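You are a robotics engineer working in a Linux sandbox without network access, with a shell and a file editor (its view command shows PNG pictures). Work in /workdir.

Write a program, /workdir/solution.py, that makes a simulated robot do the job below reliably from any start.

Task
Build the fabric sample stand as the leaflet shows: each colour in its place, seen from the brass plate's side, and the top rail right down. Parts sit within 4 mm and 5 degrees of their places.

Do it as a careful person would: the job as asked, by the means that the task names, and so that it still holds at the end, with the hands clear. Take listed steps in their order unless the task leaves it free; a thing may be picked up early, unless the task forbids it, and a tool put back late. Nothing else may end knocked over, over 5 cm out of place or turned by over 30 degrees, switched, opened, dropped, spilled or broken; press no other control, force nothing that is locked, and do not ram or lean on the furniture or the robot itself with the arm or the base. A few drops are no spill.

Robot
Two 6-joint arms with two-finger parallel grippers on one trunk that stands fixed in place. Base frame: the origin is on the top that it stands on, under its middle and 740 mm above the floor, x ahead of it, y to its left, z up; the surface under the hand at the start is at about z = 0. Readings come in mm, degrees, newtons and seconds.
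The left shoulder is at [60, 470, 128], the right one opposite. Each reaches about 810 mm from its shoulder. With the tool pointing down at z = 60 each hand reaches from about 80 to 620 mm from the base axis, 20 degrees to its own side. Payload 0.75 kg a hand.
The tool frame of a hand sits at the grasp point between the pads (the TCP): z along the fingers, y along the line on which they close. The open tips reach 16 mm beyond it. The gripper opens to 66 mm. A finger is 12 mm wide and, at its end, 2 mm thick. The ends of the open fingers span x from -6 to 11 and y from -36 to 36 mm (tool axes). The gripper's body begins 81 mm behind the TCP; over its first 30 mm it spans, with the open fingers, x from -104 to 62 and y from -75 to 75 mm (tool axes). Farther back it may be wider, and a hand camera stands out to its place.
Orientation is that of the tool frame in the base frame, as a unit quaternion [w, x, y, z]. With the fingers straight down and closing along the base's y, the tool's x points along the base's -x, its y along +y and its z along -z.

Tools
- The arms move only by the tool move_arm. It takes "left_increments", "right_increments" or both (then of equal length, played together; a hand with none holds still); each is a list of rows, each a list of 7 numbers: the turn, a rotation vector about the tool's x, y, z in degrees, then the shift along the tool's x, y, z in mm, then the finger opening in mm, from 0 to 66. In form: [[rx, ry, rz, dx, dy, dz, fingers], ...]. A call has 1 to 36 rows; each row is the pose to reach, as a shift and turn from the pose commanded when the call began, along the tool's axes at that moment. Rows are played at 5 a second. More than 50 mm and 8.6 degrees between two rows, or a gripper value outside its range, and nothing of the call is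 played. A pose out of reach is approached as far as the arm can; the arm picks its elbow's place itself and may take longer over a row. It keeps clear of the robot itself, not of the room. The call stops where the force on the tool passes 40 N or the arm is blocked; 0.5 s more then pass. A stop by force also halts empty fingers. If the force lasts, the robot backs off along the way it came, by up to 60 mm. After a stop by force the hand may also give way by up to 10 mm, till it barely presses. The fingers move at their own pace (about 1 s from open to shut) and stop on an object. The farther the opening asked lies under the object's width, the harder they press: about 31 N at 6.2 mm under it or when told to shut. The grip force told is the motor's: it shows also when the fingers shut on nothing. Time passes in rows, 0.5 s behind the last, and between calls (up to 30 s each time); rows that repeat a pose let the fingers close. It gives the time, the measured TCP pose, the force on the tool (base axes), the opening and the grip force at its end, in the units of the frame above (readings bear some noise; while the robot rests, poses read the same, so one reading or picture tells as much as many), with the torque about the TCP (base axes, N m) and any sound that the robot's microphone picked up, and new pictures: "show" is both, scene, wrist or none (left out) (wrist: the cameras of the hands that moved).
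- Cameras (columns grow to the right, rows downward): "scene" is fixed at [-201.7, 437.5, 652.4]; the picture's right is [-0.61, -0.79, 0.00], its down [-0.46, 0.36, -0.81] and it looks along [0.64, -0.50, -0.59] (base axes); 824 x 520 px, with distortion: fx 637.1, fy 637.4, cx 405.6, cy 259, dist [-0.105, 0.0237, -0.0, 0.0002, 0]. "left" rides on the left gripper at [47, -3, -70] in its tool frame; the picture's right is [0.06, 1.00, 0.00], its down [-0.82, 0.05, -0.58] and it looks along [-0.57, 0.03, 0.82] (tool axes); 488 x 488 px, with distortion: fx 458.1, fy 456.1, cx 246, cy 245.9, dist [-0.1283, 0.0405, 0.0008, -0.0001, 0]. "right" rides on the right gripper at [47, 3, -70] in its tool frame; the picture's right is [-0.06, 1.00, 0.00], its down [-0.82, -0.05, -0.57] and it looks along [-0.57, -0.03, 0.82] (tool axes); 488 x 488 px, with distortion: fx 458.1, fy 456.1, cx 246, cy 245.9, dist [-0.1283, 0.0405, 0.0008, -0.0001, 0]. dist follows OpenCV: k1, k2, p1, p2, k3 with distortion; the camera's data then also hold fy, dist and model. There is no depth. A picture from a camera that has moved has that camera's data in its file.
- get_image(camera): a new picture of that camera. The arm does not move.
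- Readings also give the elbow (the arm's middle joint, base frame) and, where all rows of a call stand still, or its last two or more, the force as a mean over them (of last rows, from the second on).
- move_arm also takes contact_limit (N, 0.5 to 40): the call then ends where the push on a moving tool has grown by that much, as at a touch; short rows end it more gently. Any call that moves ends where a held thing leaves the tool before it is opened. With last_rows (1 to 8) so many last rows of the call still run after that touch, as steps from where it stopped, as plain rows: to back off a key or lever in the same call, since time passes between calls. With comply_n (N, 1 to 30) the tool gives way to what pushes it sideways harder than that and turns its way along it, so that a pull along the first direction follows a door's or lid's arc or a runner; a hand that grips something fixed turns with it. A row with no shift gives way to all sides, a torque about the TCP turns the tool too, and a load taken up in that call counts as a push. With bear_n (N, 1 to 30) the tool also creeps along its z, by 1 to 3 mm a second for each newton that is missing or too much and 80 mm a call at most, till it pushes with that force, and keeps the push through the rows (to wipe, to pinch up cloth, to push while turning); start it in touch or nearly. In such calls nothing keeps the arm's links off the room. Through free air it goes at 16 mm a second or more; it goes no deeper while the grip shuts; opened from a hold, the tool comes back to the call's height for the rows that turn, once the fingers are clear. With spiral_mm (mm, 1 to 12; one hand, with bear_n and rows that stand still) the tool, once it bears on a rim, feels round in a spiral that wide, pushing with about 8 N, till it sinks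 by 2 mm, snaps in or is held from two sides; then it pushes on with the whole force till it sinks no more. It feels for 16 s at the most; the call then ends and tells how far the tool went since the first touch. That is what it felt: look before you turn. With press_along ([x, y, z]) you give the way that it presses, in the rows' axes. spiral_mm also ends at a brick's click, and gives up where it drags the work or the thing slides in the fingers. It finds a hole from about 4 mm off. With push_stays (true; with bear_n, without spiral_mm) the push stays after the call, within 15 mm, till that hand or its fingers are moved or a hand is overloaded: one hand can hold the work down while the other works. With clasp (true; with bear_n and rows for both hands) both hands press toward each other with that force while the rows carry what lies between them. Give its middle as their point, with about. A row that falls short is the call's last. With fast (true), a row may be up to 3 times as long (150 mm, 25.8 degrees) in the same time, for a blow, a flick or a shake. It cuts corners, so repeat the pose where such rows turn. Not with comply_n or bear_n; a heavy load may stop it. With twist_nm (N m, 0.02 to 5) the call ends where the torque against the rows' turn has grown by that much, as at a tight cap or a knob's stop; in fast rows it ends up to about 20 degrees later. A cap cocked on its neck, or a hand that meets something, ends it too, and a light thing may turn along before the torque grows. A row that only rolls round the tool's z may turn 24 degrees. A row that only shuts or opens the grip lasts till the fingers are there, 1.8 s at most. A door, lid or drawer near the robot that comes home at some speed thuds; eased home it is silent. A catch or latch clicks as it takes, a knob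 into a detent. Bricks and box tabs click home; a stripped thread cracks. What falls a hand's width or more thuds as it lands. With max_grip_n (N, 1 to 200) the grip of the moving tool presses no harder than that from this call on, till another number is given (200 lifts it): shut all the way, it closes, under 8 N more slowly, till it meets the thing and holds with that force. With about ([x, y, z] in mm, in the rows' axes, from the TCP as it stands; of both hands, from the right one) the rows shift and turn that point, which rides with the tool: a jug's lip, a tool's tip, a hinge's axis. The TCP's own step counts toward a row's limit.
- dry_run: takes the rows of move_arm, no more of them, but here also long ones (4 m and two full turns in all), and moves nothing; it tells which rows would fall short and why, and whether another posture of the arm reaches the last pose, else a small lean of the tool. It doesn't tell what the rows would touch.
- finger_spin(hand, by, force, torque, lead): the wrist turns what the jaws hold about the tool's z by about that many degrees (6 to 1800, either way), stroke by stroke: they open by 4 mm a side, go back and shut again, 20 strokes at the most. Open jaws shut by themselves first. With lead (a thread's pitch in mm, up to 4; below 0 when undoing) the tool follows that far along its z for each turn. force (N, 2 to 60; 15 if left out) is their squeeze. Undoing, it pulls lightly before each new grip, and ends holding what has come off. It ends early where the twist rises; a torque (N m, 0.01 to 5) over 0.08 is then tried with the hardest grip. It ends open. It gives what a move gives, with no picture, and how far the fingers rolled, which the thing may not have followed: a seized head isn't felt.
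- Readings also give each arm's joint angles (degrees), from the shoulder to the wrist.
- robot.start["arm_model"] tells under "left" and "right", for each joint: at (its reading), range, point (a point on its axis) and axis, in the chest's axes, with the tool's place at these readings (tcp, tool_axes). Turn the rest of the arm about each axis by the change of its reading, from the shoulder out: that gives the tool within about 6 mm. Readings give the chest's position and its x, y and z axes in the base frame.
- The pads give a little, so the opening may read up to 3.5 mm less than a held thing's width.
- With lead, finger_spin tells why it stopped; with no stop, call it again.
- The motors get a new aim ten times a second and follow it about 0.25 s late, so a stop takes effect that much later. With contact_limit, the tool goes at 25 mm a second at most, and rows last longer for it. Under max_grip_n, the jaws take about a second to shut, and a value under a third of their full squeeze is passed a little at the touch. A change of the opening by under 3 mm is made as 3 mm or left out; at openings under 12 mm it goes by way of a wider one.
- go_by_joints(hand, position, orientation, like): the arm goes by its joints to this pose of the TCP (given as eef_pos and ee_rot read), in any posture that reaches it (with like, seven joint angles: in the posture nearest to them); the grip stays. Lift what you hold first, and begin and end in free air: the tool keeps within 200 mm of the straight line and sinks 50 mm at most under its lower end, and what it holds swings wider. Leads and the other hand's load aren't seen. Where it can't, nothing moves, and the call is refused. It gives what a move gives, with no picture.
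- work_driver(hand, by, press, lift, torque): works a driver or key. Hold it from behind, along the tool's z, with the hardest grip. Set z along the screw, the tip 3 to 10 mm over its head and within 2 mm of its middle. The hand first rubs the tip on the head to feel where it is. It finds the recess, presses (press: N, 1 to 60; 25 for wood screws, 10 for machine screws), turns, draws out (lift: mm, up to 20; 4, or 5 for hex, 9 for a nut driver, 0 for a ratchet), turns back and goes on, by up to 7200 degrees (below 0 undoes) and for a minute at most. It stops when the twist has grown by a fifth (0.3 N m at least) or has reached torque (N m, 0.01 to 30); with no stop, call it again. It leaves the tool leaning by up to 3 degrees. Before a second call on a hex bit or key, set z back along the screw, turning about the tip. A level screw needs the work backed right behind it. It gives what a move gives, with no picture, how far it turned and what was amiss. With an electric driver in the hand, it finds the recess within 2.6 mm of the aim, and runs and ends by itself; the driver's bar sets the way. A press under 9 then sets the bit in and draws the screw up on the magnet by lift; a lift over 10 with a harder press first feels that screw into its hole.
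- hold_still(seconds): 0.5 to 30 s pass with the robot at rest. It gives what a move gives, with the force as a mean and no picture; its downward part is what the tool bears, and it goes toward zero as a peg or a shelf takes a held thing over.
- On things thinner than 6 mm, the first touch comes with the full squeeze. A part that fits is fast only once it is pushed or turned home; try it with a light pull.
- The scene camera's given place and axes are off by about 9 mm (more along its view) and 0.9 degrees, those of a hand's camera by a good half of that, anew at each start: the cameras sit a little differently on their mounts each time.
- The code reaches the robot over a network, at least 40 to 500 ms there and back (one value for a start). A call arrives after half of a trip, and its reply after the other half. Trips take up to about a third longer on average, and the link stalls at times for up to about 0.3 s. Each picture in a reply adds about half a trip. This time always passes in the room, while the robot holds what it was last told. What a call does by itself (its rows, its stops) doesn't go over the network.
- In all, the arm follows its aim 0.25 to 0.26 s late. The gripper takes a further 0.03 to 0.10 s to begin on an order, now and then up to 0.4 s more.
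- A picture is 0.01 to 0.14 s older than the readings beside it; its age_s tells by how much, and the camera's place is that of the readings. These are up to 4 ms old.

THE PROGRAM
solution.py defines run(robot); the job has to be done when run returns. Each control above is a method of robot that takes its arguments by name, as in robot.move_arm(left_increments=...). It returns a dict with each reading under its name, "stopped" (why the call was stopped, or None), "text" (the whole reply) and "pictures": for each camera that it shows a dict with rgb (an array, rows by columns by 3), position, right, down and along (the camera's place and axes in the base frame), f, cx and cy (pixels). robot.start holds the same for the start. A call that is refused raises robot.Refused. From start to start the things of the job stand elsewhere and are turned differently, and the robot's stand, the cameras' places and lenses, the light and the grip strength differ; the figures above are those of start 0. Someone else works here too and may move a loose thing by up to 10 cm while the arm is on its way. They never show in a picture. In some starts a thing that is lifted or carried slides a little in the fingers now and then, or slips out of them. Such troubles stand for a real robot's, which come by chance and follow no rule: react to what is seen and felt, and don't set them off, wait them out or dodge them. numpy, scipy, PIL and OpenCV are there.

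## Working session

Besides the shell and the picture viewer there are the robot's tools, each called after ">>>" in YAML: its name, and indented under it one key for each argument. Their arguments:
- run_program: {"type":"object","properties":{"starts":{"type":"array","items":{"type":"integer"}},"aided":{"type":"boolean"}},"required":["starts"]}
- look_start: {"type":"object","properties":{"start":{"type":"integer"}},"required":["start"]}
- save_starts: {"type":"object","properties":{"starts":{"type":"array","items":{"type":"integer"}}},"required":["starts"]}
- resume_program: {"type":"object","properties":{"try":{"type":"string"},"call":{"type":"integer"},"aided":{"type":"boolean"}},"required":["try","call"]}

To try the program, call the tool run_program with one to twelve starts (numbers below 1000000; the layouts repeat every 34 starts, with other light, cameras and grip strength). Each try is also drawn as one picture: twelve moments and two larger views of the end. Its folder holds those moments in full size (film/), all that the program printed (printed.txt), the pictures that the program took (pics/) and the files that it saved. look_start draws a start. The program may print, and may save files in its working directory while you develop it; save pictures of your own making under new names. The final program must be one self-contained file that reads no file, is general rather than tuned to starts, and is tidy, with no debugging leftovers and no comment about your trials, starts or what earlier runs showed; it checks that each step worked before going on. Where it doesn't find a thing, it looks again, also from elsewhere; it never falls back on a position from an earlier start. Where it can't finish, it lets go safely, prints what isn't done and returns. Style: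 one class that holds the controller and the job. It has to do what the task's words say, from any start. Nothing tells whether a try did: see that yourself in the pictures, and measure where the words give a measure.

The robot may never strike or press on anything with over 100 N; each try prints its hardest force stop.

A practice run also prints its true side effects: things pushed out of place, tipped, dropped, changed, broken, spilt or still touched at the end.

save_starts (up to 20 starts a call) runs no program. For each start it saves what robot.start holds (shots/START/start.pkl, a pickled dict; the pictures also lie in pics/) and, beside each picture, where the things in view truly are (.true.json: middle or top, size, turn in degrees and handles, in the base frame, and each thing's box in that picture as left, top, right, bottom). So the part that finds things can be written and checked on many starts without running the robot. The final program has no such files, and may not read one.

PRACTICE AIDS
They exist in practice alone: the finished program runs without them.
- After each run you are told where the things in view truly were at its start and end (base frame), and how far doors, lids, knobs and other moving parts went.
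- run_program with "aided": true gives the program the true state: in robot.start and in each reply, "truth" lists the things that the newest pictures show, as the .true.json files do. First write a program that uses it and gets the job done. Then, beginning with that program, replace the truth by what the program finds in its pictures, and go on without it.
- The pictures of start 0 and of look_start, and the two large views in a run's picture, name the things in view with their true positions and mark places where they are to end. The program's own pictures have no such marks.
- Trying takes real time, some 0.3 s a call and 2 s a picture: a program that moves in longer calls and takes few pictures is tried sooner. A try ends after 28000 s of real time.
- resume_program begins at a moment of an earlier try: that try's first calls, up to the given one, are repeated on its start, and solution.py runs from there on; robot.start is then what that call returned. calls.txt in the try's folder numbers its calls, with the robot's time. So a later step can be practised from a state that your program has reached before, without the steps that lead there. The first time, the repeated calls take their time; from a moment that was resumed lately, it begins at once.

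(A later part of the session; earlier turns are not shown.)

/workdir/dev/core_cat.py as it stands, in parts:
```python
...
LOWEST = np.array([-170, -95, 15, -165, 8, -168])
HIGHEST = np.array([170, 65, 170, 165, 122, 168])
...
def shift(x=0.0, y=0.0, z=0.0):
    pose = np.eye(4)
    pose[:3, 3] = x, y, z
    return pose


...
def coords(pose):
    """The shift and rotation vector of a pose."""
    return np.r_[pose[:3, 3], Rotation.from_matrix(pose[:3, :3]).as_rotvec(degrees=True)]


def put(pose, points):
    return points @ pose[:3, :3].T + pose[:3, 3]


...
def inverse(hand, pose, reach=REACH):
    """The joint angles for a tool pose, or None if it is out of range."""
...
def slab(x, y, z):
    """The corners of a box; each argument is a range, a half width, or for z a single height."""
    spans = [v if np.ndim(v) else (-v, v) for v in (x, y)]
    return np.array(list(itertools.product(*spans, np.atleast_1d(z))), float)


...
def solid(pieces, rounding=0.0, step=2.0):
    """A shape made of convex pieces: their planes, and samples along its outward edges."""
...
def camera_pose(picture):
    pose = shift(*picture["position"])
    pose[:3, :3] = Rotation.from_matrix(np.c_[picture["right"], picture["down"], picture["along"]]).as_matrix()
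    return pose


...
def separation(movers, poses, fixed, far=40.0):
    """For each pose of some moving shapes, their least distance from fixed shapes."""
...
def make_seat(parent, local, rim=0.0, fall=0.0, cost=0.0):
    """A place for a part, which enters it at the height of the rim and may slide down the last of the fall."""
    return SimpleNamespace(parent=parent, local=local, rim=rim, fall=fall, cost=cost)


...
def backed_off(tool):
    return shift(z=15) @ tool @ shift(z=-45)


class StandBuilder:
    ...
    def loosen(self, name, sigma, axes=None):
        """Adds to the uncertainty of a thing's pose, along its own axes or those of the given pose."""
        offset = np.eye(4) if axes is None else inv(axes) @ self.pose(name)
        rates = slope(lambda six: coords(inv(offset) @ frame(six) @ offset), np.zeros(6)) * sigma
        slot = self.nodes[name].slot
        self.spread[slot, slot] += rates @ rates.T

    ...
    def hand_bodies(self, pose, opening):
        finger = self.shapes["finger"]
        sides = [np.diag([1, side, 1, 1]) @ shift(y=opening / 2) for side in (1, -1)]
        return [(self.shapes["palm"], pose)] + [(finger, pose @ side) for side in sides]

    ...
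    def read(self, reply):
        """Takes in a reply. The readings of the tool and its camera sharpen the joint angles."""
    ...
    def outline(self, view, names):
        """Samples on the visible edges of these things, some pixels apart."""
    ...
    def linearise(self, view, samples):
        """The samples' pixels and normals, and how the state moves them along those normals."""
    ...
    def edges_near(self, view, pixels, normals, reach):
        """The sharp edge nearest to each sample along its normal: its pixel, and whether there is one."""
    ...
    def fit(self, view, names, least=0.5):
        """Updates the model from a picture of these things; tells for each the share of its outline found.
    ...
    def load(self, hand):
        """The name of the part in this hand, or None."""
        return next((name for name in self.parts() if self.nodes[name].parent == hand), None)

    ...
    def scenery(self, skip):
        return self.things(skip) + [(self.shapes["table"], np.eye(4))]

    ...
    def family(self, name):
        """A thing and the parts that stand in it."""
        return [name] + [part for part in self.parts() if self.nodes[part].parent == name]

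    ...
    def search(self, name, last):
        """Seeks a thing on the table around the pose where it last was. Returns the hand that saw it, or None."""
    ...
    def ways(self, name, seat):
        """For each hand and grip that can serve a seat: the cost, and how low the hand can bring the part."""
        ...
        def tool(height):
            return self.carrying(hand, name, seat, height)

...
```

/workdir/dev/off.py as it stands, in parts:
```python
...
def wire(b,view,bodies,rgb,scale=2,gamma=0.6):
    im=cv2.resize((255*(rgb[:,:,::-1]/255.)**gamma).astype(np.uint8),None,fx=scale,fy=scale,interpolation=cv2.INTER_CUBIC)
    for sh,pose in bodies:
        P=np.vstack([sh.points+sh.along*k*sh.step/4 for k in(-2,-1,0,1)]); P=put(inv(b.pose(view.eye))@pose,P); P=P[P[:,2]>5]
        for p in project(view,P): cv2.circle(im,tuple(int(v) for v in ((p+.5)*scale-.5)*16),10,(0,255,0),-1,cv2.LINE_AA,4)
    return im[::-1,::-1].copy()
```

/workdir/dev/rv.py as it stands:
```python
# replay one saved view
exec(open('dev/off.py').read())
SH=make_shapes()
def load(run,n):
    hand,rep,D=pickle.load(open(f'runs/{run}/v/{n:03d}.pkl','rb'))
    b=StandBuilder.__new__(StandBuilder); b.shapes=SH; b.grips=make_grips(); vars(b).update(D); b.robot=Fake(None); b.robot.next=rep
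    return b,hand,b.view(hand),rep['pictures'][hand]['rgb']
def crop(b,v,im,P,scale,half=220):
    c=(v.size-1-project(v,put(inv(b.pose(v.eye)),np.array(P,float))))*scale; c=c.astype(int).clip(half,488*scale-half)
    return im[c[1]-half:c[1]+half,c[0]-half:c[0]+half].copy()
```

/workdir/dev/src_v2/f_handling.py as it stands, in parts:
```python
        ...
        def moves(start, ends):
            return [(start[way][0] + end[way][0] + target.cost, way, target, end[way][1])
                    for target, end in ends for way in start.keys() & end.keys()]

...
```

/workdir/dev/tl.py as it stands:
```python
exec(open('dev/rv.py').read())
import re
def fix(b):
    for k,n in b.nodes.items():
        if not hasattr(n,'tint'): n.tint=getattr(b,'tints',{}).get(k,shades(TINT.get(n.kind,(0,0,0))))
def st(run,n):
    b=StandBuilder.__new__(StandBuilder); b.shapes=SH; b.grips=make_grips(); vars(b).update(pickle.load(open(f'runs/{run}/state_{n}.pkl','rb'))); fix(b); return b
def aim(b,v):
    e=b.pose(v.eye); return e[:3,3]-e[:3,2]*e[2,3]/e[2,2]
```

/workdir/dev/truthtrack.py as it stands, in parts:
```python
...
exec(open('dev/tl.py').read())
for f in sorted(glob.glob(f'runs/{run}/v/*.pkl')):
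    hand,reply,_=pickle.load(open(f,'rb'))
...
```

View /workdir/dev/b.png

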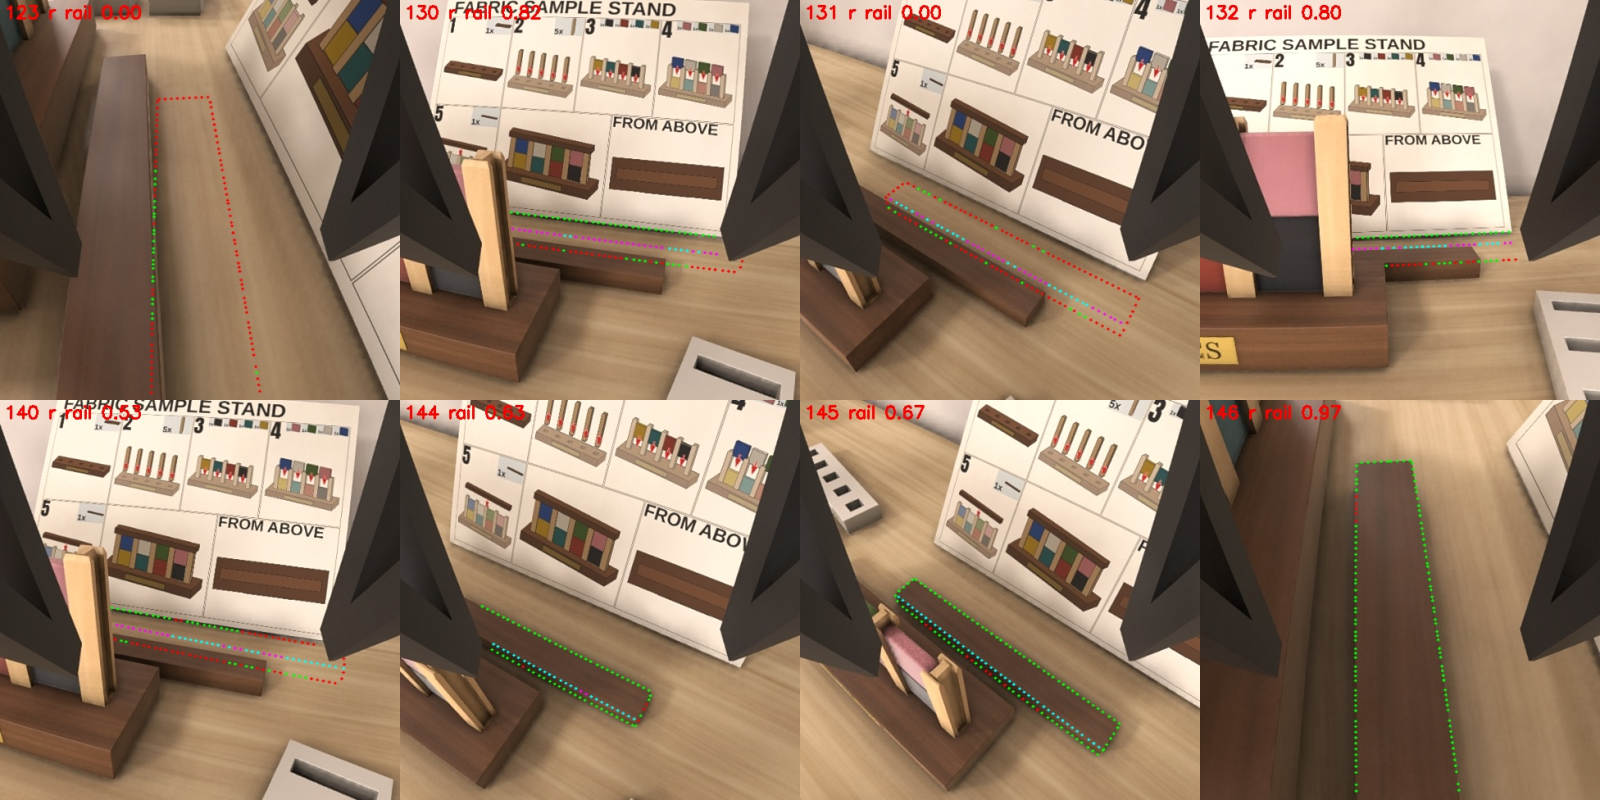

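View /workdir/dev/a.png

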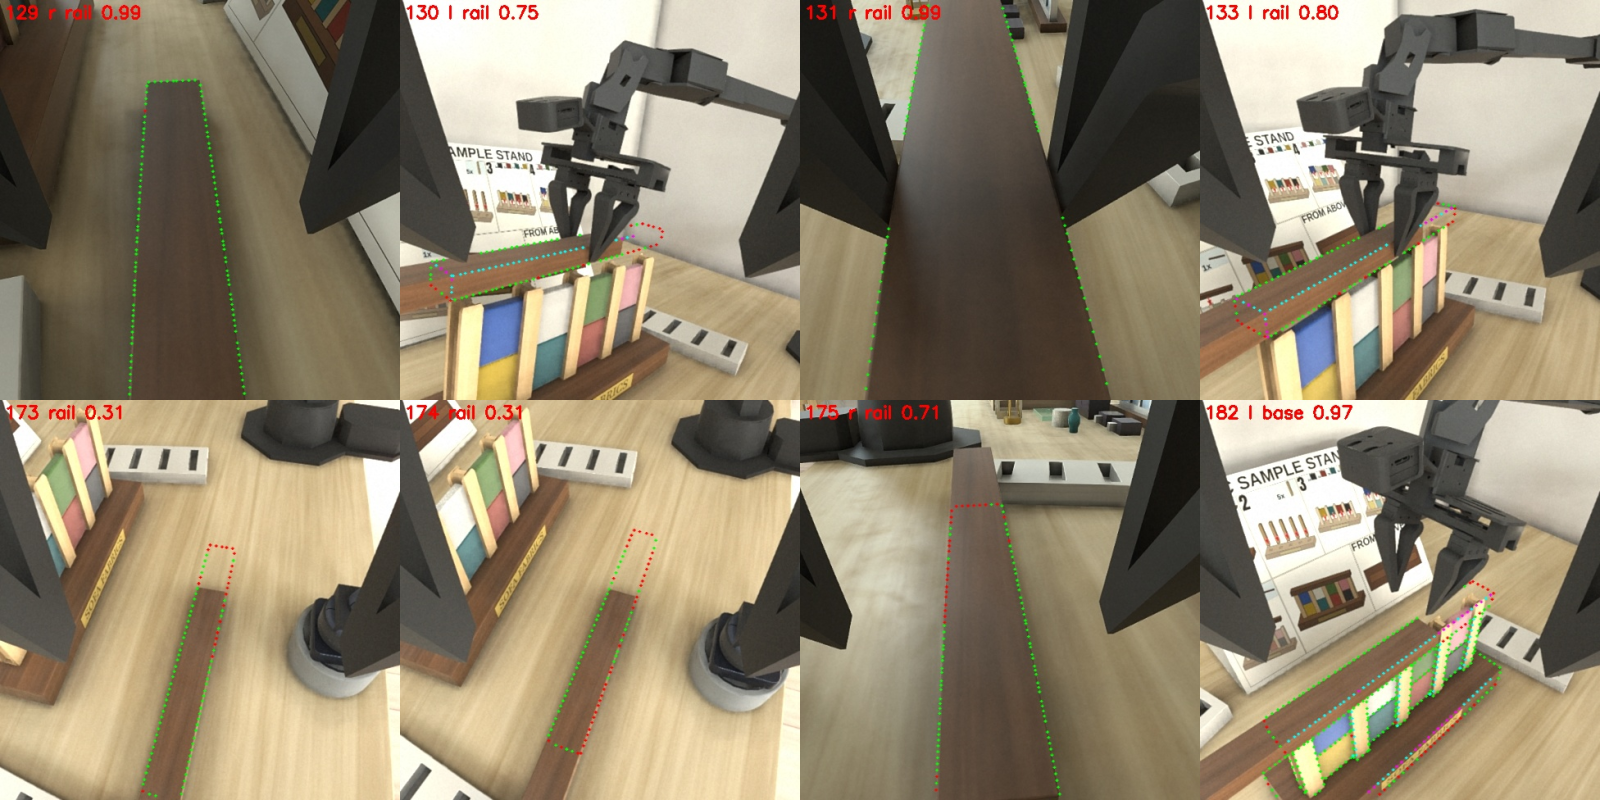

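```bash
cd /workdir && cat dev/off.py dev/fake.py; cat > dev/t25.py <<'EOF'
exec(open('dev/tl.py').read())
b=st('027_start30',400); name='right tile 0'
print(coords(b.pose(name)))
pose=b.pose(name); fixed=b.scenery(name)
for i,g in enumerate(b.grips['tile']):
    heights=np.r_[np.arange(36,0,-4),0]
    tools=np.array([shift(z=h)@pose@g.tool for h in heights])
    bodies=b.hand_bodies(np.eye(4),g.width)+b.hand_bodies(np.eye(4),g.width+12)[1:]
    sep=separation(bodies,tools,fixed,10)
    import builtins
    L,H=LOWEST.copy(),HIGHEST.copy(); LOWEST[:]=-400; HIGHEST[:]=400
    qs=[inverse('right',t) for t in (tools[0],tools[-1],backed_off(tools[-1]))]
    LOWEST[:]=L; HIGHEST[:]=H
    print(i,round(math.degrees(math.acos(-g.tool[2,2]))),g.tool[:2,0].round(1),sep.min().round(1),[None if q is None else q.round() for q in qs])
print(b.ways(name,make_seat(None,pose,rim=16)))
EOF
python3 dev/t25.py; python3 - <<'EOF'
import pickle
s=pickle.load(open('/workdir/shots/0/start.pkl','rb'))
for j in s['arm_model']['right']['joints'] if 'joints' in s['arm_model']['right'] else [s['arm_model']['right']]: print(j)
EOF
```

```text
import sys,pickle,time,glob,json
sys.path.insert(0,'dev'); from logsheet import grid as sheet
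src=''.join(open(f).read() for f in sorted(glob.glob('src/[a-z]_*.py')))
exec(compile(src,'core','exec'),globals()); open('dev/core_cat.py','w').write(src)
np.set_printoptions(suppress=True,linewidth=200,precision=2)
class Fake:
    def __init__(s,start): s.start=start; s.next=None
    def move_arm(s,**kw): return s.next
    def set(s,q,r,gap={}):
        s.next=dict(r)
        for h in SIDE:
            m=forward(h,q[h]); s.next.update({h+'_eef_pos':m[:3,3],h+'_ee_rot':np.roll(Rotation.from_matrix(m[:3,:3]).as_quat(),1),h+'_joint angles':np.insert(q[h],2,0),h+'_opening':gap.get(h,66)})
def draw(b,view,names,rgb,scale=1,text=''):
    im=cv2.resize(rgb[:,:,::-1],None,fx=scale,fy=scale,interpolation=cv2.INTER_CUBIC)
    s=b.outline(view,names)
    if len(s.owner):
        _,px,n,_=b.linearise(view,s); t,f=b.edges_near(view,px,n,2); g=f&(norm(t-px,axis=1)<1)
        for p,k,r in zip(px,g,s.rim): cv2.circle(im,tuple(int(v) for v in ((p+.5)*scale-.5)*16),18,((0,255,0) if r else (255,255,0)) if k else ((0,0,255) if r else (255,0,255)),-1,cv2.LINE_AA,4)
    im=im[::-1,::-1].copy(); cv2.putText(im,text,(5,22),0,0.7,(0,0,255),2); return im
def wire(b,view,bodies,rgb,scale=2,gamma=0.6):
    im=cv2.resize((255*(rgb[:,:,::-1]/255.)**gamma).astype(np.uint8),None,fx=scale,fy=scale,interpolation=cv2.INTER_CUBIC)
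    for sh,pose in bodies:
        P=np.vstack([sh.points+sh.along*k*sh.step/4 for k in(-2,-1,0,1)]); P=put(inv(b.pose(view.eye))@pose,P); P=P[P[:,2]>5]
        for p in project(view,P): cv2.circle(im,tuple(int(v) for v in ((p+.5)*scale-.5)*16),10,(0,255,0),-1,cv2.LINE_AA,4)
    return im[::-1,::-1].copy()
import pickle,sys,time
sys.path.insert(0,'.')
import solution
s=pickle.load(open('shots/0/start.pkl','rb'))
class R:
    start=s
    def move_arm(self,**k): return s
import builtins
solution.print=lambda *a:None
solution.B.save=lambda s:None
t=time.time(); solution.run(R()); print(time.time()-t)
[ 167.38 -374.96    6.04   -0.06   -0.02   11.25]
0 0 [-0. -1.] -7.4 [array([ 42., -37., 149.,  -0.,  68., -60.]), array([ 42., -33., 154.,  -0.,  58., -60.]), array([ 42., -40., 145.,  -0.,  74., -60.])]
1 0 [-0. -1.] -6.9 [array([ 40., -38., 150.,  -0.,  69., -62.]), array([ 40., -33., 155.,  -0.,  59., -62.]), array([ 40., -40., 146.,  -0.,  74., -62.])]
2 10 [-0. -1.] -7.7 [array([ 28., -41., 152.,  10.,  67., -77.]), array([ 28., -36., 157.,  11.,  57., -79.]), array([ 25., -43., 148.,  10.,  73., -79.])]
3 10 [-0. -1.] -6.8 [array([ 26., -41., 152.,  10.,  67., -79.]), array([ 26., -36., 157.,  11.,  57., -82.]), array([ 22., -44., 148.,  10.,  74., -82.])]
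4 20 [-0.  -0.9] -8.7 [array([ 13., -41., 154.,  21.,  68., -96.]), array([  13.,  -36.,  159.,   24.,   59., -101.]), array([   6.,  -43.,  150.,   20.,   76., -101.])]
5 20 [-0.  -0.9] -8.7 [array([ 10., -41., 154.,  21.,  69., -99.]), array([  10.,  -36.,  159.,   23.,   60., -103.]), array([   3.,  -43.,  150.,   20.,   77., -103.])]
6 30 [-0.  -0.9] -10.5 [array([  -1.,  -39.,  155.,   31.,   73., -114.]), array([  -1.,  -32.,  160.,   33.,   63., -121.]), array([ -11.,  -39.,  152.,   28.,   81., -120.])]
7 30 [-0.  -0.9] -9.3 [array([  -4.,  -38.,  155.,   30.,   74., -116.]), array([  -4.,  -32.,  160.,   32.,   64., -123.]), array([ -13.,  -38.,  152.,   27.,   81., -122.])]
8 40 [-0.  -0.8] -10.7 [array([ -13.,  -33.,  157.,   37.,   78., -129.]), array([ -13.,  -25.,  161.,   39.,   68., -137.]), array([ -23.,  -31.,  153.,   32.,   85., -135.])]
9 40 [-0.  -0.8] -9.6 [array([ -15.,  -32.,  157.,   36.,   79., -131.]), array([ -15.,  -24.,  161.,   38.,   69., -139.]), array([ -25.,  -30.,  153.,   31.,   85., -137.])]
10 0 [0. 1.] -8.9 [array([ 42., -37., 149.,  -0.,  68., 120.]), array([ 42., -33., 154.,  -0.,  58., 120.]), array([ 42., -40., 145.,  -0.,  74., 120.])]
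11 0 [0. 1.] -10.0 [array([ 44., -37., 149.,  -0.,  68., 122.]), array([ 44., -32., 154.,  -0.,  58., 122.]), array([ 44., -39., 145.,  -0.,  74., 122.])]
12 10 [0. 1.] -8.7 [array([ 52., -32., 147.,  -8.,  72., 134.]), array([ 52., -27., 152.,  -9.,  62., 135.]), array([ 54., -33., 143.,  -8.,  77., 135.])]
13 10 [0. 1.] -8.8 [array([ 54., -31., 146.,  -8.,  72., 135.]), array([ 54., -26., 151.,  -8.,  62., 137.]), array([ 56., -32., 142.,  -7.,  77., 136.])]
14 20 [0.  0.9] -7.2 [array([ 60., -25., 144., -13.,  77., 144.]), array([ 60., -20., 149., -14.,  67., 146.]), array([ 63., -25., 140., -12.,  82., 145.])]
15 20 [0.  0.9] -7.2 [array([ 61., -24., 144., -13.,  77., 145.]), array([ 61., -19., 148., -14.,  67., 147.]), array([ 64., -24., 139., -12.,  81., 146.])]
16 30 [0.  0.9] -5.8 [array([ 66., -18., 142., -17.,  82., 151.]), array([ 66., -12., 146., -18.,  73., 154.]), array([ 69., -17., 137., -16.,  86., 152.])]
17 30 [0.  0.9] -6.6 [array([ 66., -17., 141., -17.,  82., 152.]), array([ 66., -11., 145., -17.,  73., 154.]), array([ 70., -16., 136., -15.,  86., 153.])]
18 40 [0.  0.8] -7.7 [array([ 70., -11., 140., -20.,  87., 156.]), array([ 70.,  -4., 143., -20.,  78., 159.]), array([ 73.,  -8., 134., -18.,  91., 157.])]
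19 40 [0.  0.8] -6.4 [array([ 70., -10., 139., -19.,  87., 157.]), array([ 70.,  -4., 142., -20.,  78., 160.]), array([ 74.,  -7., 133., -17.,  91., 158.])]
20 55 [-0.6  0. ] -26.5 [None, None, array([151., -29., 166., -32.,  91., 154.])]
21 65 [-0.4  0. ] -29.3 [None, None, array([158., -11., 165., -30.,  87., 166.])]
22 90 [0. 0.] -30.0 [array([ 152.,   28.,  167.,  -40.,   78., -170.]), array([ 152.,   43.,  164.,  -42.,   70., -163.]), array([ 163.,   33.,  159.,  -29.,   80., -174.])]
23 90 [-0.  0.] -68.5 [array([ 23.,  33., 121.,  13., 115.,   6.]), array([ 23.,  40., 119.,  13., 110.,   5.]), array([ 22.,  41., 110.,  12., 119.,   6.])]
24 55 [ 0.6 -0. ] 7.5 [array([  25.,    8.,  129.,   11.,   97., -171.]), array([  25.,   14.,  130.,   11.,   90., -172.]), array([  23.,   13.,  121.,   10.,  101., -171.])]
25 65 [ 0.4 -0. ] -3.2 [array([  24.,   16.,  126.,   12.,  102., -172.]), array([  24.,   22.,  127.,   12.,   96., -173.]), array([  23.,   21.,  117.,   11.,  106., -172.])]
26 90 [-0.  0.] -18.5 [array([  23.,   33.,  121.,   13.,  115., -174.]), array([  23.,   40.,  119.,   13.,  110., -175.]), array([  22.,   41.,  110.,   12.,  119., -174.])]
27 90 [ 0. -0.] -68.5 [array([152.,  28., 167., -40.,  78.,  10.]), array([152.,  43., 164., -42.,  70.,  17.]), array([163.,  33., 159., -29.,  80.,   6.])]
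{}
{'at': [54.93, 34.03, 0.0, 41.03, 0.06, 105.82, 54.77], 'range': [[-175.0, 175.0], [-104.0, 70.0], [0.0, 0.0], [2.0, 178.0], [-175.0, 175.0], [-105.0, 126.0], [-175.0, 175.0]], 'point': [[60.0, -470.0, -48.0], [60.0, -470.0, 0.0], [60.0, -470.0, 0.0], [184.8, -292.2, 215.3], [295.8, -134.0, 266.9], [351.4, -55.0, 292.7], [350.4, -56.2, 188.0]], 'axis': [[0.0, 0.0, 1.0], [-0.8185, 0.5746, 0.0], [0.0, 0.0, 0.0], [-0.8185, 0.5746, 0.0], [0.5551, 0.7908, 0.2578], [-0.8186, 0.5743, 0.001], [-0.0096, -0.0119, -0.9999]], 'slides': [False, False, False, False, False, False, False], 'tcp': [349.5, -57.3, 93.0], 'tool_axes': [[-1.0, -0.0023, 0.0088], [-0.0024, 0.9999, -0.0119], [-0.0088, -0.0119, -0.9999]]}
```

```bash
cd /workdir && cat > dev/t26.py <<'EOF'
exec(open('dev/tl.py').read())
def prism(r,z0,z1,n=8,ph=0.5):
    a=(np.arange(n)+ph)*2*np.pi/n
    return np.array([(r*np.cos(t),r*np.sin(t),z) for t in a for z in (z0,z1)])
ims=[]
cands=[]
for run in ('027_start28','027_start30'):
  for f in sorted(glob.glob(f'runs/{run}/v/*.pkl')):
    n=int(f[-7:-4]); hand,rep,D=pickle.load(open(f,'rb')); p=rep['pictures'][hand]
    if n<8: continue
    for s in (1,-1):
        c=put(inv(camera_pose(p)),np.array([60,470*s,20.]))
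        if c[2]>0 and np.abs(c[:2]/c[2]).max()<0.42: cands.append((c[2],run,n,s))
cands.sort(); print(cands[:12])
for _,run,n,s in cands[:6]:
    b,h,v,rgb=load(run,n)
    sh=solid([prism(90,0,12),prism(55,12,128,12)],step=4)
    ims.append(wire(b,v,[(sh,shift(60,470*s,0))],rgb,1.3,0.5))
cv2.imwrite('dev/a.png',np.vstack([np.hstack(ims[:3]),np.hstack(ims[3:])]))
EOF
python3 dev/t26.py
```

```text
[(np.float64(648.5987407547743), '027_start28', 120, 1), (np.float64(727.9171185520931), '027_start30', 95, 1), (np.float64(749.9555065230056), '027_start30', 65, -1), (np.float64(774.7113444733077), '027_start28', 167, -1), (np.float64(792.1890194103144), '027_start30', 73, -1), (np.float64(816.2437639961413), '027_start28', 65, -1), (np.float64(835.7895864016973), '027_start28', 168, -1), (np.float64(845.8778480643114), '027_start28', 166, -1), (np.float64(849.584763768466), '027_start28', 73, -1), (np.float64(849.6560861551579), '027_start28', 160, -1), (np.float64(893.5217645849202), '027_start28', 57, 1), (np.float64(954.2506018184572), '027_start30', 57, 1)]
```

View /workdir/dev/a.png

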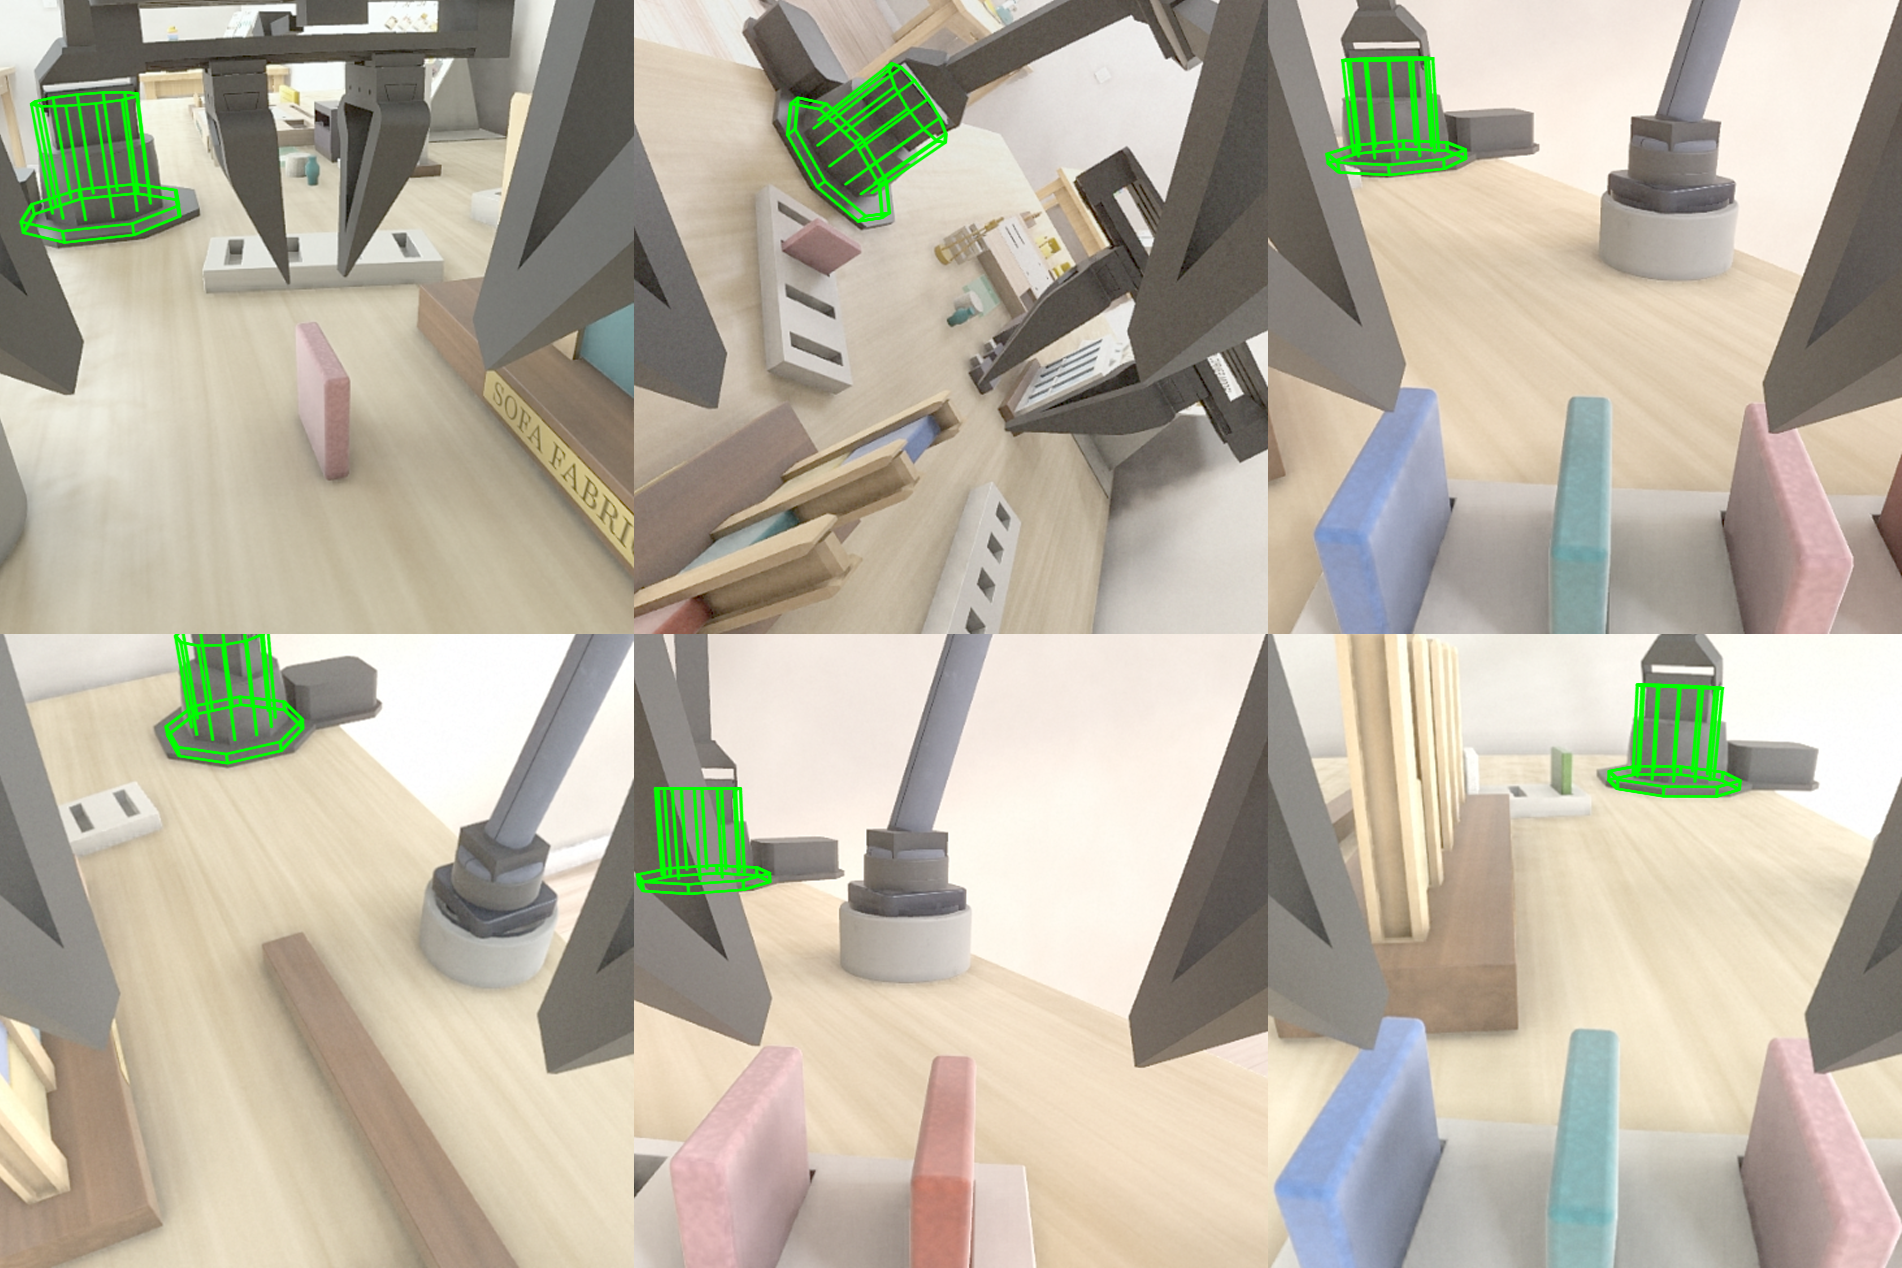

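```bash
cd /workdir && grep -n "STOP" runs/024_start28/out.txt | cut -c1-300; python3 - <<'EOF'
import pickle,glob,numpy as np
np.set_printoptions(suppress=True,precision=1,linewidth=200)
Q=[]
for f in sorted(glob.glob('/workdir/runs/02[2-7]_*/moves.pkl')):
    M=pickle.load(open(f,'rb'))
    if not M: continue
    q=np.array([m[3] for m in M]); Q.append(q); i=q[:,1].argmin()
    print(f.split('/')[3],M[i][0],q[i],M[i][2])
Q=np.vstack(Q); print(np.percentile(Q,[0,0.1,1,5,95,99,99.9,100],axis=0))
EOF
```

```text
216:[262 t746 c91] STOP stopped in row 23 (right hand): the arm was blocked (upper arm on something outside); the commanded pose is now the measured one [65.8, 66.0] [[245.2, 373.5, 290.5], [159.7, -381.7, 208.2]]
217:[262 t746 c91] STOPPED right stopped in row 23 (right hand): the arm was blocked (upper arm on something outside); the commanded pose is now the measured one [] [-3.8, -5.7, -10.4]
022_start15 right [ 33.1 -50.8 112.6   0.7 117.   -5.1] [ 33.6 -50.8 112.7   0.6 116.9  -4.4]
022_start16 left [ 54.1 -48.2 109.5  -0.3 118.4  -8. ] [ 54.5 -48.3 109.5  -0.3 118.4  -7.7]
022_start17 left [ 14.4 -70.  151.1  21.3  82.2 -55. ] [ 14.5 -70.2 151.1  21.7  82.3 -55.4]
022_start18 right [ 23.7 -44.  148.8  29.2  45.5 -53.1] [ 23.7 -44.1 148.8  29.1  45.5 -52.7]
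023_start18 right [ 63.5 -55.1 135.9   3.   71.7 -11.1] [ 63.6 -55.1 135.7   3.1  71.8 -10.8]
024_start20 right [ 27.5 -43.8 104.8  -0.5 118.   -3.4] [ 27.4 -43.7 104.8  -0.7 118.1  -3. ]
024_start23 right [ 24.6 -45.9 149.6  29.5  45.6 -52.3] [ 24.7 -45.7 149.4  29.6  45.7 -52.2]
024_start24 right [ 55.  -48.4 150.8   3.2  39.3  -8.4] [ 55.4 -48.7 151.1   2.8  39.   -7.9]
024_start25 right [ 24.1 -40.7 148.   30.3  43.1 -54.1] [ 24.2 -41.  148.2  30.3  42.8 -53.9]
024_start27 right [ 31.  -51.6 112.6  -0.3 118.7  -4.4] [ 31.3 -51.8 112.8  -0.3 118.6  -4.5]
024_start28 right [ 70.3 -59.2 138.  -16.4  86.8  38. ] [ 87.9 -69.8 149.2 -22.8  83.8  50.2]
025_start28 right [ 53.9 -34.3 119.8   2.9  55.9  -8.3] [ 53.6 -34.6 120.    3.5  55.6  -8.9]
026_start28 right [ 53.7 -34.6 120.4   3.1  55.4  -8.8] [ 53.6 -34.6 120.    3.4  55.7  -9. ]
027_start27 right [ 33.  -52.  113.   -0.8 118.2  -3. ] [ 31.4 -51.7 112.7  -0.3 118.6  -4.4]
027_start28 left [151.7 -55.8 155.1 -41.4  76.8  87.6] [150.9 -55.7 155.5 -41.8  76.8  87.3]
027_start29 right [ 58.2 -46.8 148.9   0.9  39.3  -3.7] [ 58.3 -46.8 148.9   0.8  39.2  -3.8]
027_start30 right [ 32.9 -51.8 108.1   2.1 121.8   4.5] [ 33.5 -51.9 108.3   1.8 121.8   4.8]
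027_start31 right [ 35.  -50.9 108.1  -0.4 121.5  -2.9] [ 35.2 -50.5 107.7  -0.2 121.9  -3. ]
027_start33 right [ 24.7 -43.7 147.4  28.3  46.3 -51.3] [ 24.6 -43.7 147.4  28.6  46.1 -51.5]
[[ -15.   -70.    34.7 -122.4   10.8 -149.2]
 [ -12.8  -52.    39.2  -78.3   21.3 -129.6]
 [  -6.6  -42.7   45.   -42.9   29.4 -117.3]
 [  15.1  -33.4   50.7  -26.7   38.9  -98. ]
 [  81.8   37.1  135.    47.9  107.8   70. ]
 [  96.1   46.9  151.6   60.4  115.   108.5]
 [ 113.9   48.3  157.4   71.4  121.5  144.4]
 [ 151.7   55.9  162.7  149.9  122.1  152.2]]
```

```bash
cd /workdir && cat > dev/t27.py <<'EOF'
exec(open('dev/tl.py').read())
# ends share of the rail in logged fits
import collections
rows=[]
for f in sorted(glob.glob('runs/02[2-7]_*/out.txt')):
    run=f.split('/')[1]; L=open(f).read().split('\n'); ns=sorted({int(m[1]) for l in L for m in [re.search(r"fit (\d+) .*'rail': ",l)] if m})
    for n in ns:
        try: b,h,v,rgb=load(run,n)
        except Exception as e: continue
        fix(b); par=b.nodes['rail'].parent
        if par==h: continue
        b.loosen(h+' posture',(1,1,1,.15,.15,.15))
        if par: b.fit(v,b.family('base'))
        if par!='base': b.loosen('rail',(3,3,3,1,1,1) ); b.fit(v,['rail'])
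        s=b.outline(v,['rail'])
        if not len(s.owner): continue
        _,px,nn,_=b.linearise(v,s); t,ff=b.edges_near(v,px,nn,2); g=ff&(norm(t-px,axis=1)<1.2)
        e=s.rim&(np.abs(s.along[:,1])<.5); lo=e&(s.local[:,1]<0); hi=e&(s.local[:,1]>0)
        print(run,n,h[0],par,'all',g[s.rim].mean().round(2),s.rim.sum(),'ends',f'{g[e].sum()}/{e.sum()}',f'{g[lo].sum()}/{lo.sum()}',f'{g[hi].sum()}/{hi.sum()}')
EOF
python3 dev/t27.py 2>&1 | awk '{printf "%s | ", $0; if(NR%2==0) print ""}' | cut -c1-200 | head -90
```

```text
022_start17 125 r None all 1.0 112 ends 9/9 0/0 9/9 | 022_start17 131 r None all 0.88 89 ends 0/5 0/5 0/0 | 
022_start17 132 r None all 1.0 98 ends 9/9 0/0 9/9 | 022_start17 133 l right all 0.59 75 ends 5/13 1/5 4/8 | 
022_start17 135 l right all 0.25 76 ends 3/15 1/6 2/9 | 022_start17 136 l right all 0.96 71 ends 10/10 1/1 9/9 | 
022_start17 137 l right all 0.96 68 ends 13/13 4/4 9/9 | 022_start17 138 l right all 0.98 63 ends 11/11 3/3 8/8 | 
022_start17 140 l right all 0.97 61 ends 9/10 3/3 6/7 | 022_start17 141 l right all 0.98 54 ends 5/6 5/6 0/0 | 
022_start17 142 l right all 0.93 55 ends 5/6 5/6 0/0 | 022_start17 143 l right all 0.98 64 ends 11/12 3/3 8/9 | 
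022_start17 145 l right all 0.98 66 ends 13/14 3/3 10/11 | 022_start17 146 l right all 0.99 67 ends 8/9 4/4 4/5 | 
022_start17 147 l right all 1.0 66 ends 10/10 4/4 6/6 | 022_start17 148 l right all 0.98 64 ends 9/9 4/4 5/5 | 
022_start17 150 l right all 1.0 59 ends 7/7 4/4 3/3 | 022_start17 151 l right all 1.0 51 ends 8/8 2/2 6/6 | 
022_start17 152 l right all 0.93 59 ends 6/7 1/1 5/6 | 022_start17 153 l base all 0.99 76 ends 12/12 5/5 7/7 | 
024_start20 115 r None all 0.92 110 ends 9/9 0/0 9/9 | 024_start20 116 l right all 1.0 53 ends 10/10 5/5 5/5 | 
024_start20 118 l right all 0.9 61 ends 11/11 5/5 6/6 | 024_start20 119 l right all 0.99 72 ends 14/14 6/6 8/8 | 
024_start20 120 l right all 1.0 71 ends 14/14 5/5 9/9 | 024_start20 121 l base all 0.99 72 ends 13/13 6/6 7/7 | 
024_start23 114 r None all 0.99 112 ends 9/9 0/0 9/9 | 024_start23 115 l right all 0.99 69 ends 10/10 6/6 4/4 | 
024_start23 117 l right all 1.0 72 ends 12/12 5/5 7/7 | 024_start23 118 l right all 1.0 77 ends 16/16 6/6 10/10 | 
024_start23 119 l right all 0.97 74 ends 15/15 6/6 9/9 | 024_start23 120 l base all 1.0 100 ends 15/15 6/6 9/9 | 
024_start24 117 r None all 0.97 97 ends 9/9 0/0 9/9 | 024_start24 118 l right all 0.99 67 ends 7/7 5/5 2/2 | 
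024_start24 120 l right all 1.0 70 ends 11/11 6/6 5/5 | 024_start24 121 l right all 0.99 75 ends 13/13 5/5 8/8 | 
024_start24 122 l right all 1.0 76 ends 14/14 5/5 9/9 | 024_start24 123 l base all 0.99 91 ends 13/13 6/6 7/7 | 
024_start25 118 r None all 0.94 108 ends 9/9 0/0 9/9 | 024_start25 119 l right all 0.99 69 ends 9/9 6/6 3/3 | 
024_start25 121 l right all 0.92 74 ends 11/11 5/5 6/6 | 024_start25 122 l right all 1.0 75 ends 14/14 5/5 9/9 | 
024_start25 123 l right all 0.99 75 ends 14/15 6/6 8/9 | 024_start25 124 l base all 1.0 85 ends 13/13 6/6 7/7 | 
027_start27 123 r None all 0.2 109 ends 0/9 0/0 0/9 | 027_start27 130 r None all 0.75 77 ends 0/2 0/2 0/0 | 
027_start27 131 r None all 0.24 102 ends 1/13 0/6 1/7 | 027_start27 132 r None all 0.64 53 ends 0/0 0/0 0/0 | 
027_start27 133 r None all 0.19 98 ends 0/8 0/0 0/8 | 027_start27 140 r None all 0.88 77 ends 0/2 0/2 0/0 | 
027_start27 141 r None all 0.17 101 ends 0/13 0/7 0/6 | 027_start27 142 r base all 0.4 101 ends 2/12 2/7 0/5 | 
027_start27 143 r base all 0.27 100 ends 3/14 3/8 0/6 | 027_start27 146 r None all 1.0 120 ends 9/9 0/0 9/9 | 
027_start27 147 l right all 0.97 76 ends 15/15 6/6 9/9 | 027_start27 149 l right all 0.99 76 ends 15/15 6/6 9/9 | 
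027_start27 150 l right all 0.99 77 ends 15/15 6/6 9/9 | 027_start27 151 l right all 1.0 76 ends 15/15 6/6 9/9 | 
027_start27 152 l base all 1.0 96 ends 14/14 6/6 8/8 | 027_start28 129 r None all 1.0 114 ends 9/9 0/0 9/9 | 
027_start28 130 l right all 0.74 68 ends 4/13 1/5 3/8 | 027_start28 132 l right all 0.75 69 ends 4/15 0/6 4/9 | 
027_start28 133 l right all 0.89 75 ends 10/16 3/6 7/10 | 027_start28 134 l right all 0.8 75 ends 4/15 3/5 1/10 | 
027_start28 135 l right all 0.81 75 ends 6/14 1/5 5/9 | 027_start28 137 l right all 0.79 75 ends 4/15 1/6 3/9 | 
027_start28 138 l right all 0.82 71 ends 4/15 0/5 4/10 | 027_start28 139 l right all 0.79 76 ends 4/12 2/5 2/7 | 
027_start28 141 l right all 0.83 82 ends 3/13 0/6 3/7 | 027_start28 142 l right all 0.85 79 ends 6/14 4/6 2/8 | 
027_start28 143 l right all 0.78 78 ends 4/13 4/6 0/7 | 027_start28 144 l right all 0.78 78 ends 3/14 0/6 3/8 | 
027_start28 146 l right all 0.9 81 ends 5/12 3/5 2/7 | 027_start28 147 l right all 0.92 92 ends 10/15 4/6 6/9 | 
027_start28 148 l right all 0.86 94 ends 8/15 4/6 4/9 | 027_start28 149 l right all 0.78 83 ends 4/14 0/6 4/8 | 
027_start28 151 l right all 0.87 83 ends 6/12 3/6 3/6 | 027_start28 152 l right all 0.88 72 ends 7/14 2/3 5/11 | 
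027_start28 153 l right all 0.82 71 ends 4/14 1/3 3/11 | 027_start28 154 l right all 0.75 75 ends 4/13 1/4 3/9 | 
027_start28 156 l right all 0.84 75 ends 6/14 2/4 4/10 | 027_start28 157 l right all 0.72 79 ends 3/10 0/5 3/5 | 
027_start28 158 l right all 0.74 74 ends 2/10 0/5 2/5 | 027_start28 159 l right all 0.88 77 ends 9/12 6/6 3/6 | 
027_start28 160 l None all 0.79 75 ends 6/15 0/4 6/11 | 027_start28 166 l None all 0.79 76 ends 7/16 1/6 6/10 | 
027_start28 167 l None all 0.74 93 ends 4/14 1/7 3/7 | 027_start28 168 l None all 0.74 70 ends 6/17 2/6 4/11 | 
027_start28 169 r None all 0.59 88 ends 0/5 0/5 0/0 | 027_start28 170 r None all 0.35 101 ends 2/13 1/7 1/6 | 
027_start28 171 r base all 0.42 101 ends 5/13 2/6 3/7 | 027_start28 172 r base all 0.23 99 ends 0/14 0/7 0/7 | 
027_start28 175 r None all 0.94 107 ends 2/8 0/0 2/8 | 027_start28 176 l right all 0.74 77 ends 4/12 3/5 1/7 | 
027_start28 178 l right all 0.9 88 ends 5/11 2/2 3/9 | 027_start28 179 l right all 0.81 75 ends 4/15 3/5 1/10 | 
027_start28 180 l right all 0.89 74 ends 9/15 3/5 6/10 | 027_start28 181 l base all 0.71 93 ends 1/13 0/6 1/7 | 
027_start28 182 l base all 0.82 88 ends 3/13 0/6 3/7 | 027_start29 124 r None all 0.92 101 ends 9/9 0/0 9/9 | 
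027_start29 125 l right all 0.97 78 ends 11/11 6/6 5/5 | 027_start29 127 l right all 1.0 85 ends 13/13 6/6 7/7 | 
027_start29 128 l right all 0.97 78 ends 14/14 5/5 9/9 | 027_start29 129 l right all 0.95 76 ends 14/14 5/5 9/9 | 
027_start29 130 l base all 0.98 96 ends 13/13 6/6 7/7 | 027_start31 125 r None all 1.0 109 ends 9/9 0/0 9/9 | 
027_start31 126 l right all 0.99 75 ends 13/13 6/6 7/7 | 027_start31 128 l right all 1.0 74 ends 13/13 6/6 7/7 | 
027_start31 129 l right all 0.97 76 ends 15/16 6/6 9/10 | 027_start31 130 l right all 0.99 75 ends 16/16 6/6 10/10 | 
027_start31 131 l base all 0.95 84 ends 14/14 6/6 8/8 | 027_start33 126 r None all 0.99 114 ends 8/9 0/0 8/9 | 
027_start33 127 l right all 0.96 76 ends 12/12 6/6 6/6 | 027_start33 129 l right all 1.0 75 ends 11/11 5/5 6/6 | 
027_start33 130 l right all 0.97 76 ends 15/15 6/6 9/9 | 027_start33 131 l right all 0.97 74 ends 15/15 6/6 9/9 | 
027_start33 132 l base all 0.96 89 ends 11/11 5/5 6/6 | 
```

```bash
cd /workdir && cat > dev/t28.py <<'EOF'
exec(open('dev/tl.py').read())
ims=[]
for run,n in (('027_start28',167),('027_start29',65),('027_start29',118),('027_start30',73),('024_start20',65),('024_start23',73)):
    b,h,v,rgb=load(run,n); print(run,b.pose('base')[:2,3],h,b.pose(v.eye)[:3,2])
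    ims.append(wire(b,v,[(solid([slab((-100,400),(-700,-600),(0,300))],step=6),np.eye(4))],rgb,1.3,1.6))
cv2.imwrite('dev/a.png',np.vstack([np.hstack(ims[:3]),np.hstack(ims[3:])]))
EOF
python3 dev/t28.py; ls runs/024_start28/film | head -20
```

```text
027_start28 [334.02 -47.29] left [-0.25 -0.67 -0.7 ]
027_start29 [283.77  -1.14] left [ 0.91 -0.26 -0.32]
027_start29 [284.05  -0.52] right [ 0.94  0.23 -0.26]
027_start30 [331.44 -49.35] left [-0.52 -0.81 -0.26]
024_start20 [340.93 -46.33] left [ 0.03 -0.9  -0.43]
024_start23 [332.42 -47.11] right [ 0.92  0.32 -0.25]
00_0s.png
01_37s.png
02_69s.png
03_106s.png
04_138s.png
05_210s.png
06_271s.png
07_386s.png
08_485s.png
09_673s.png
10_795s.png
11_917s.png
```

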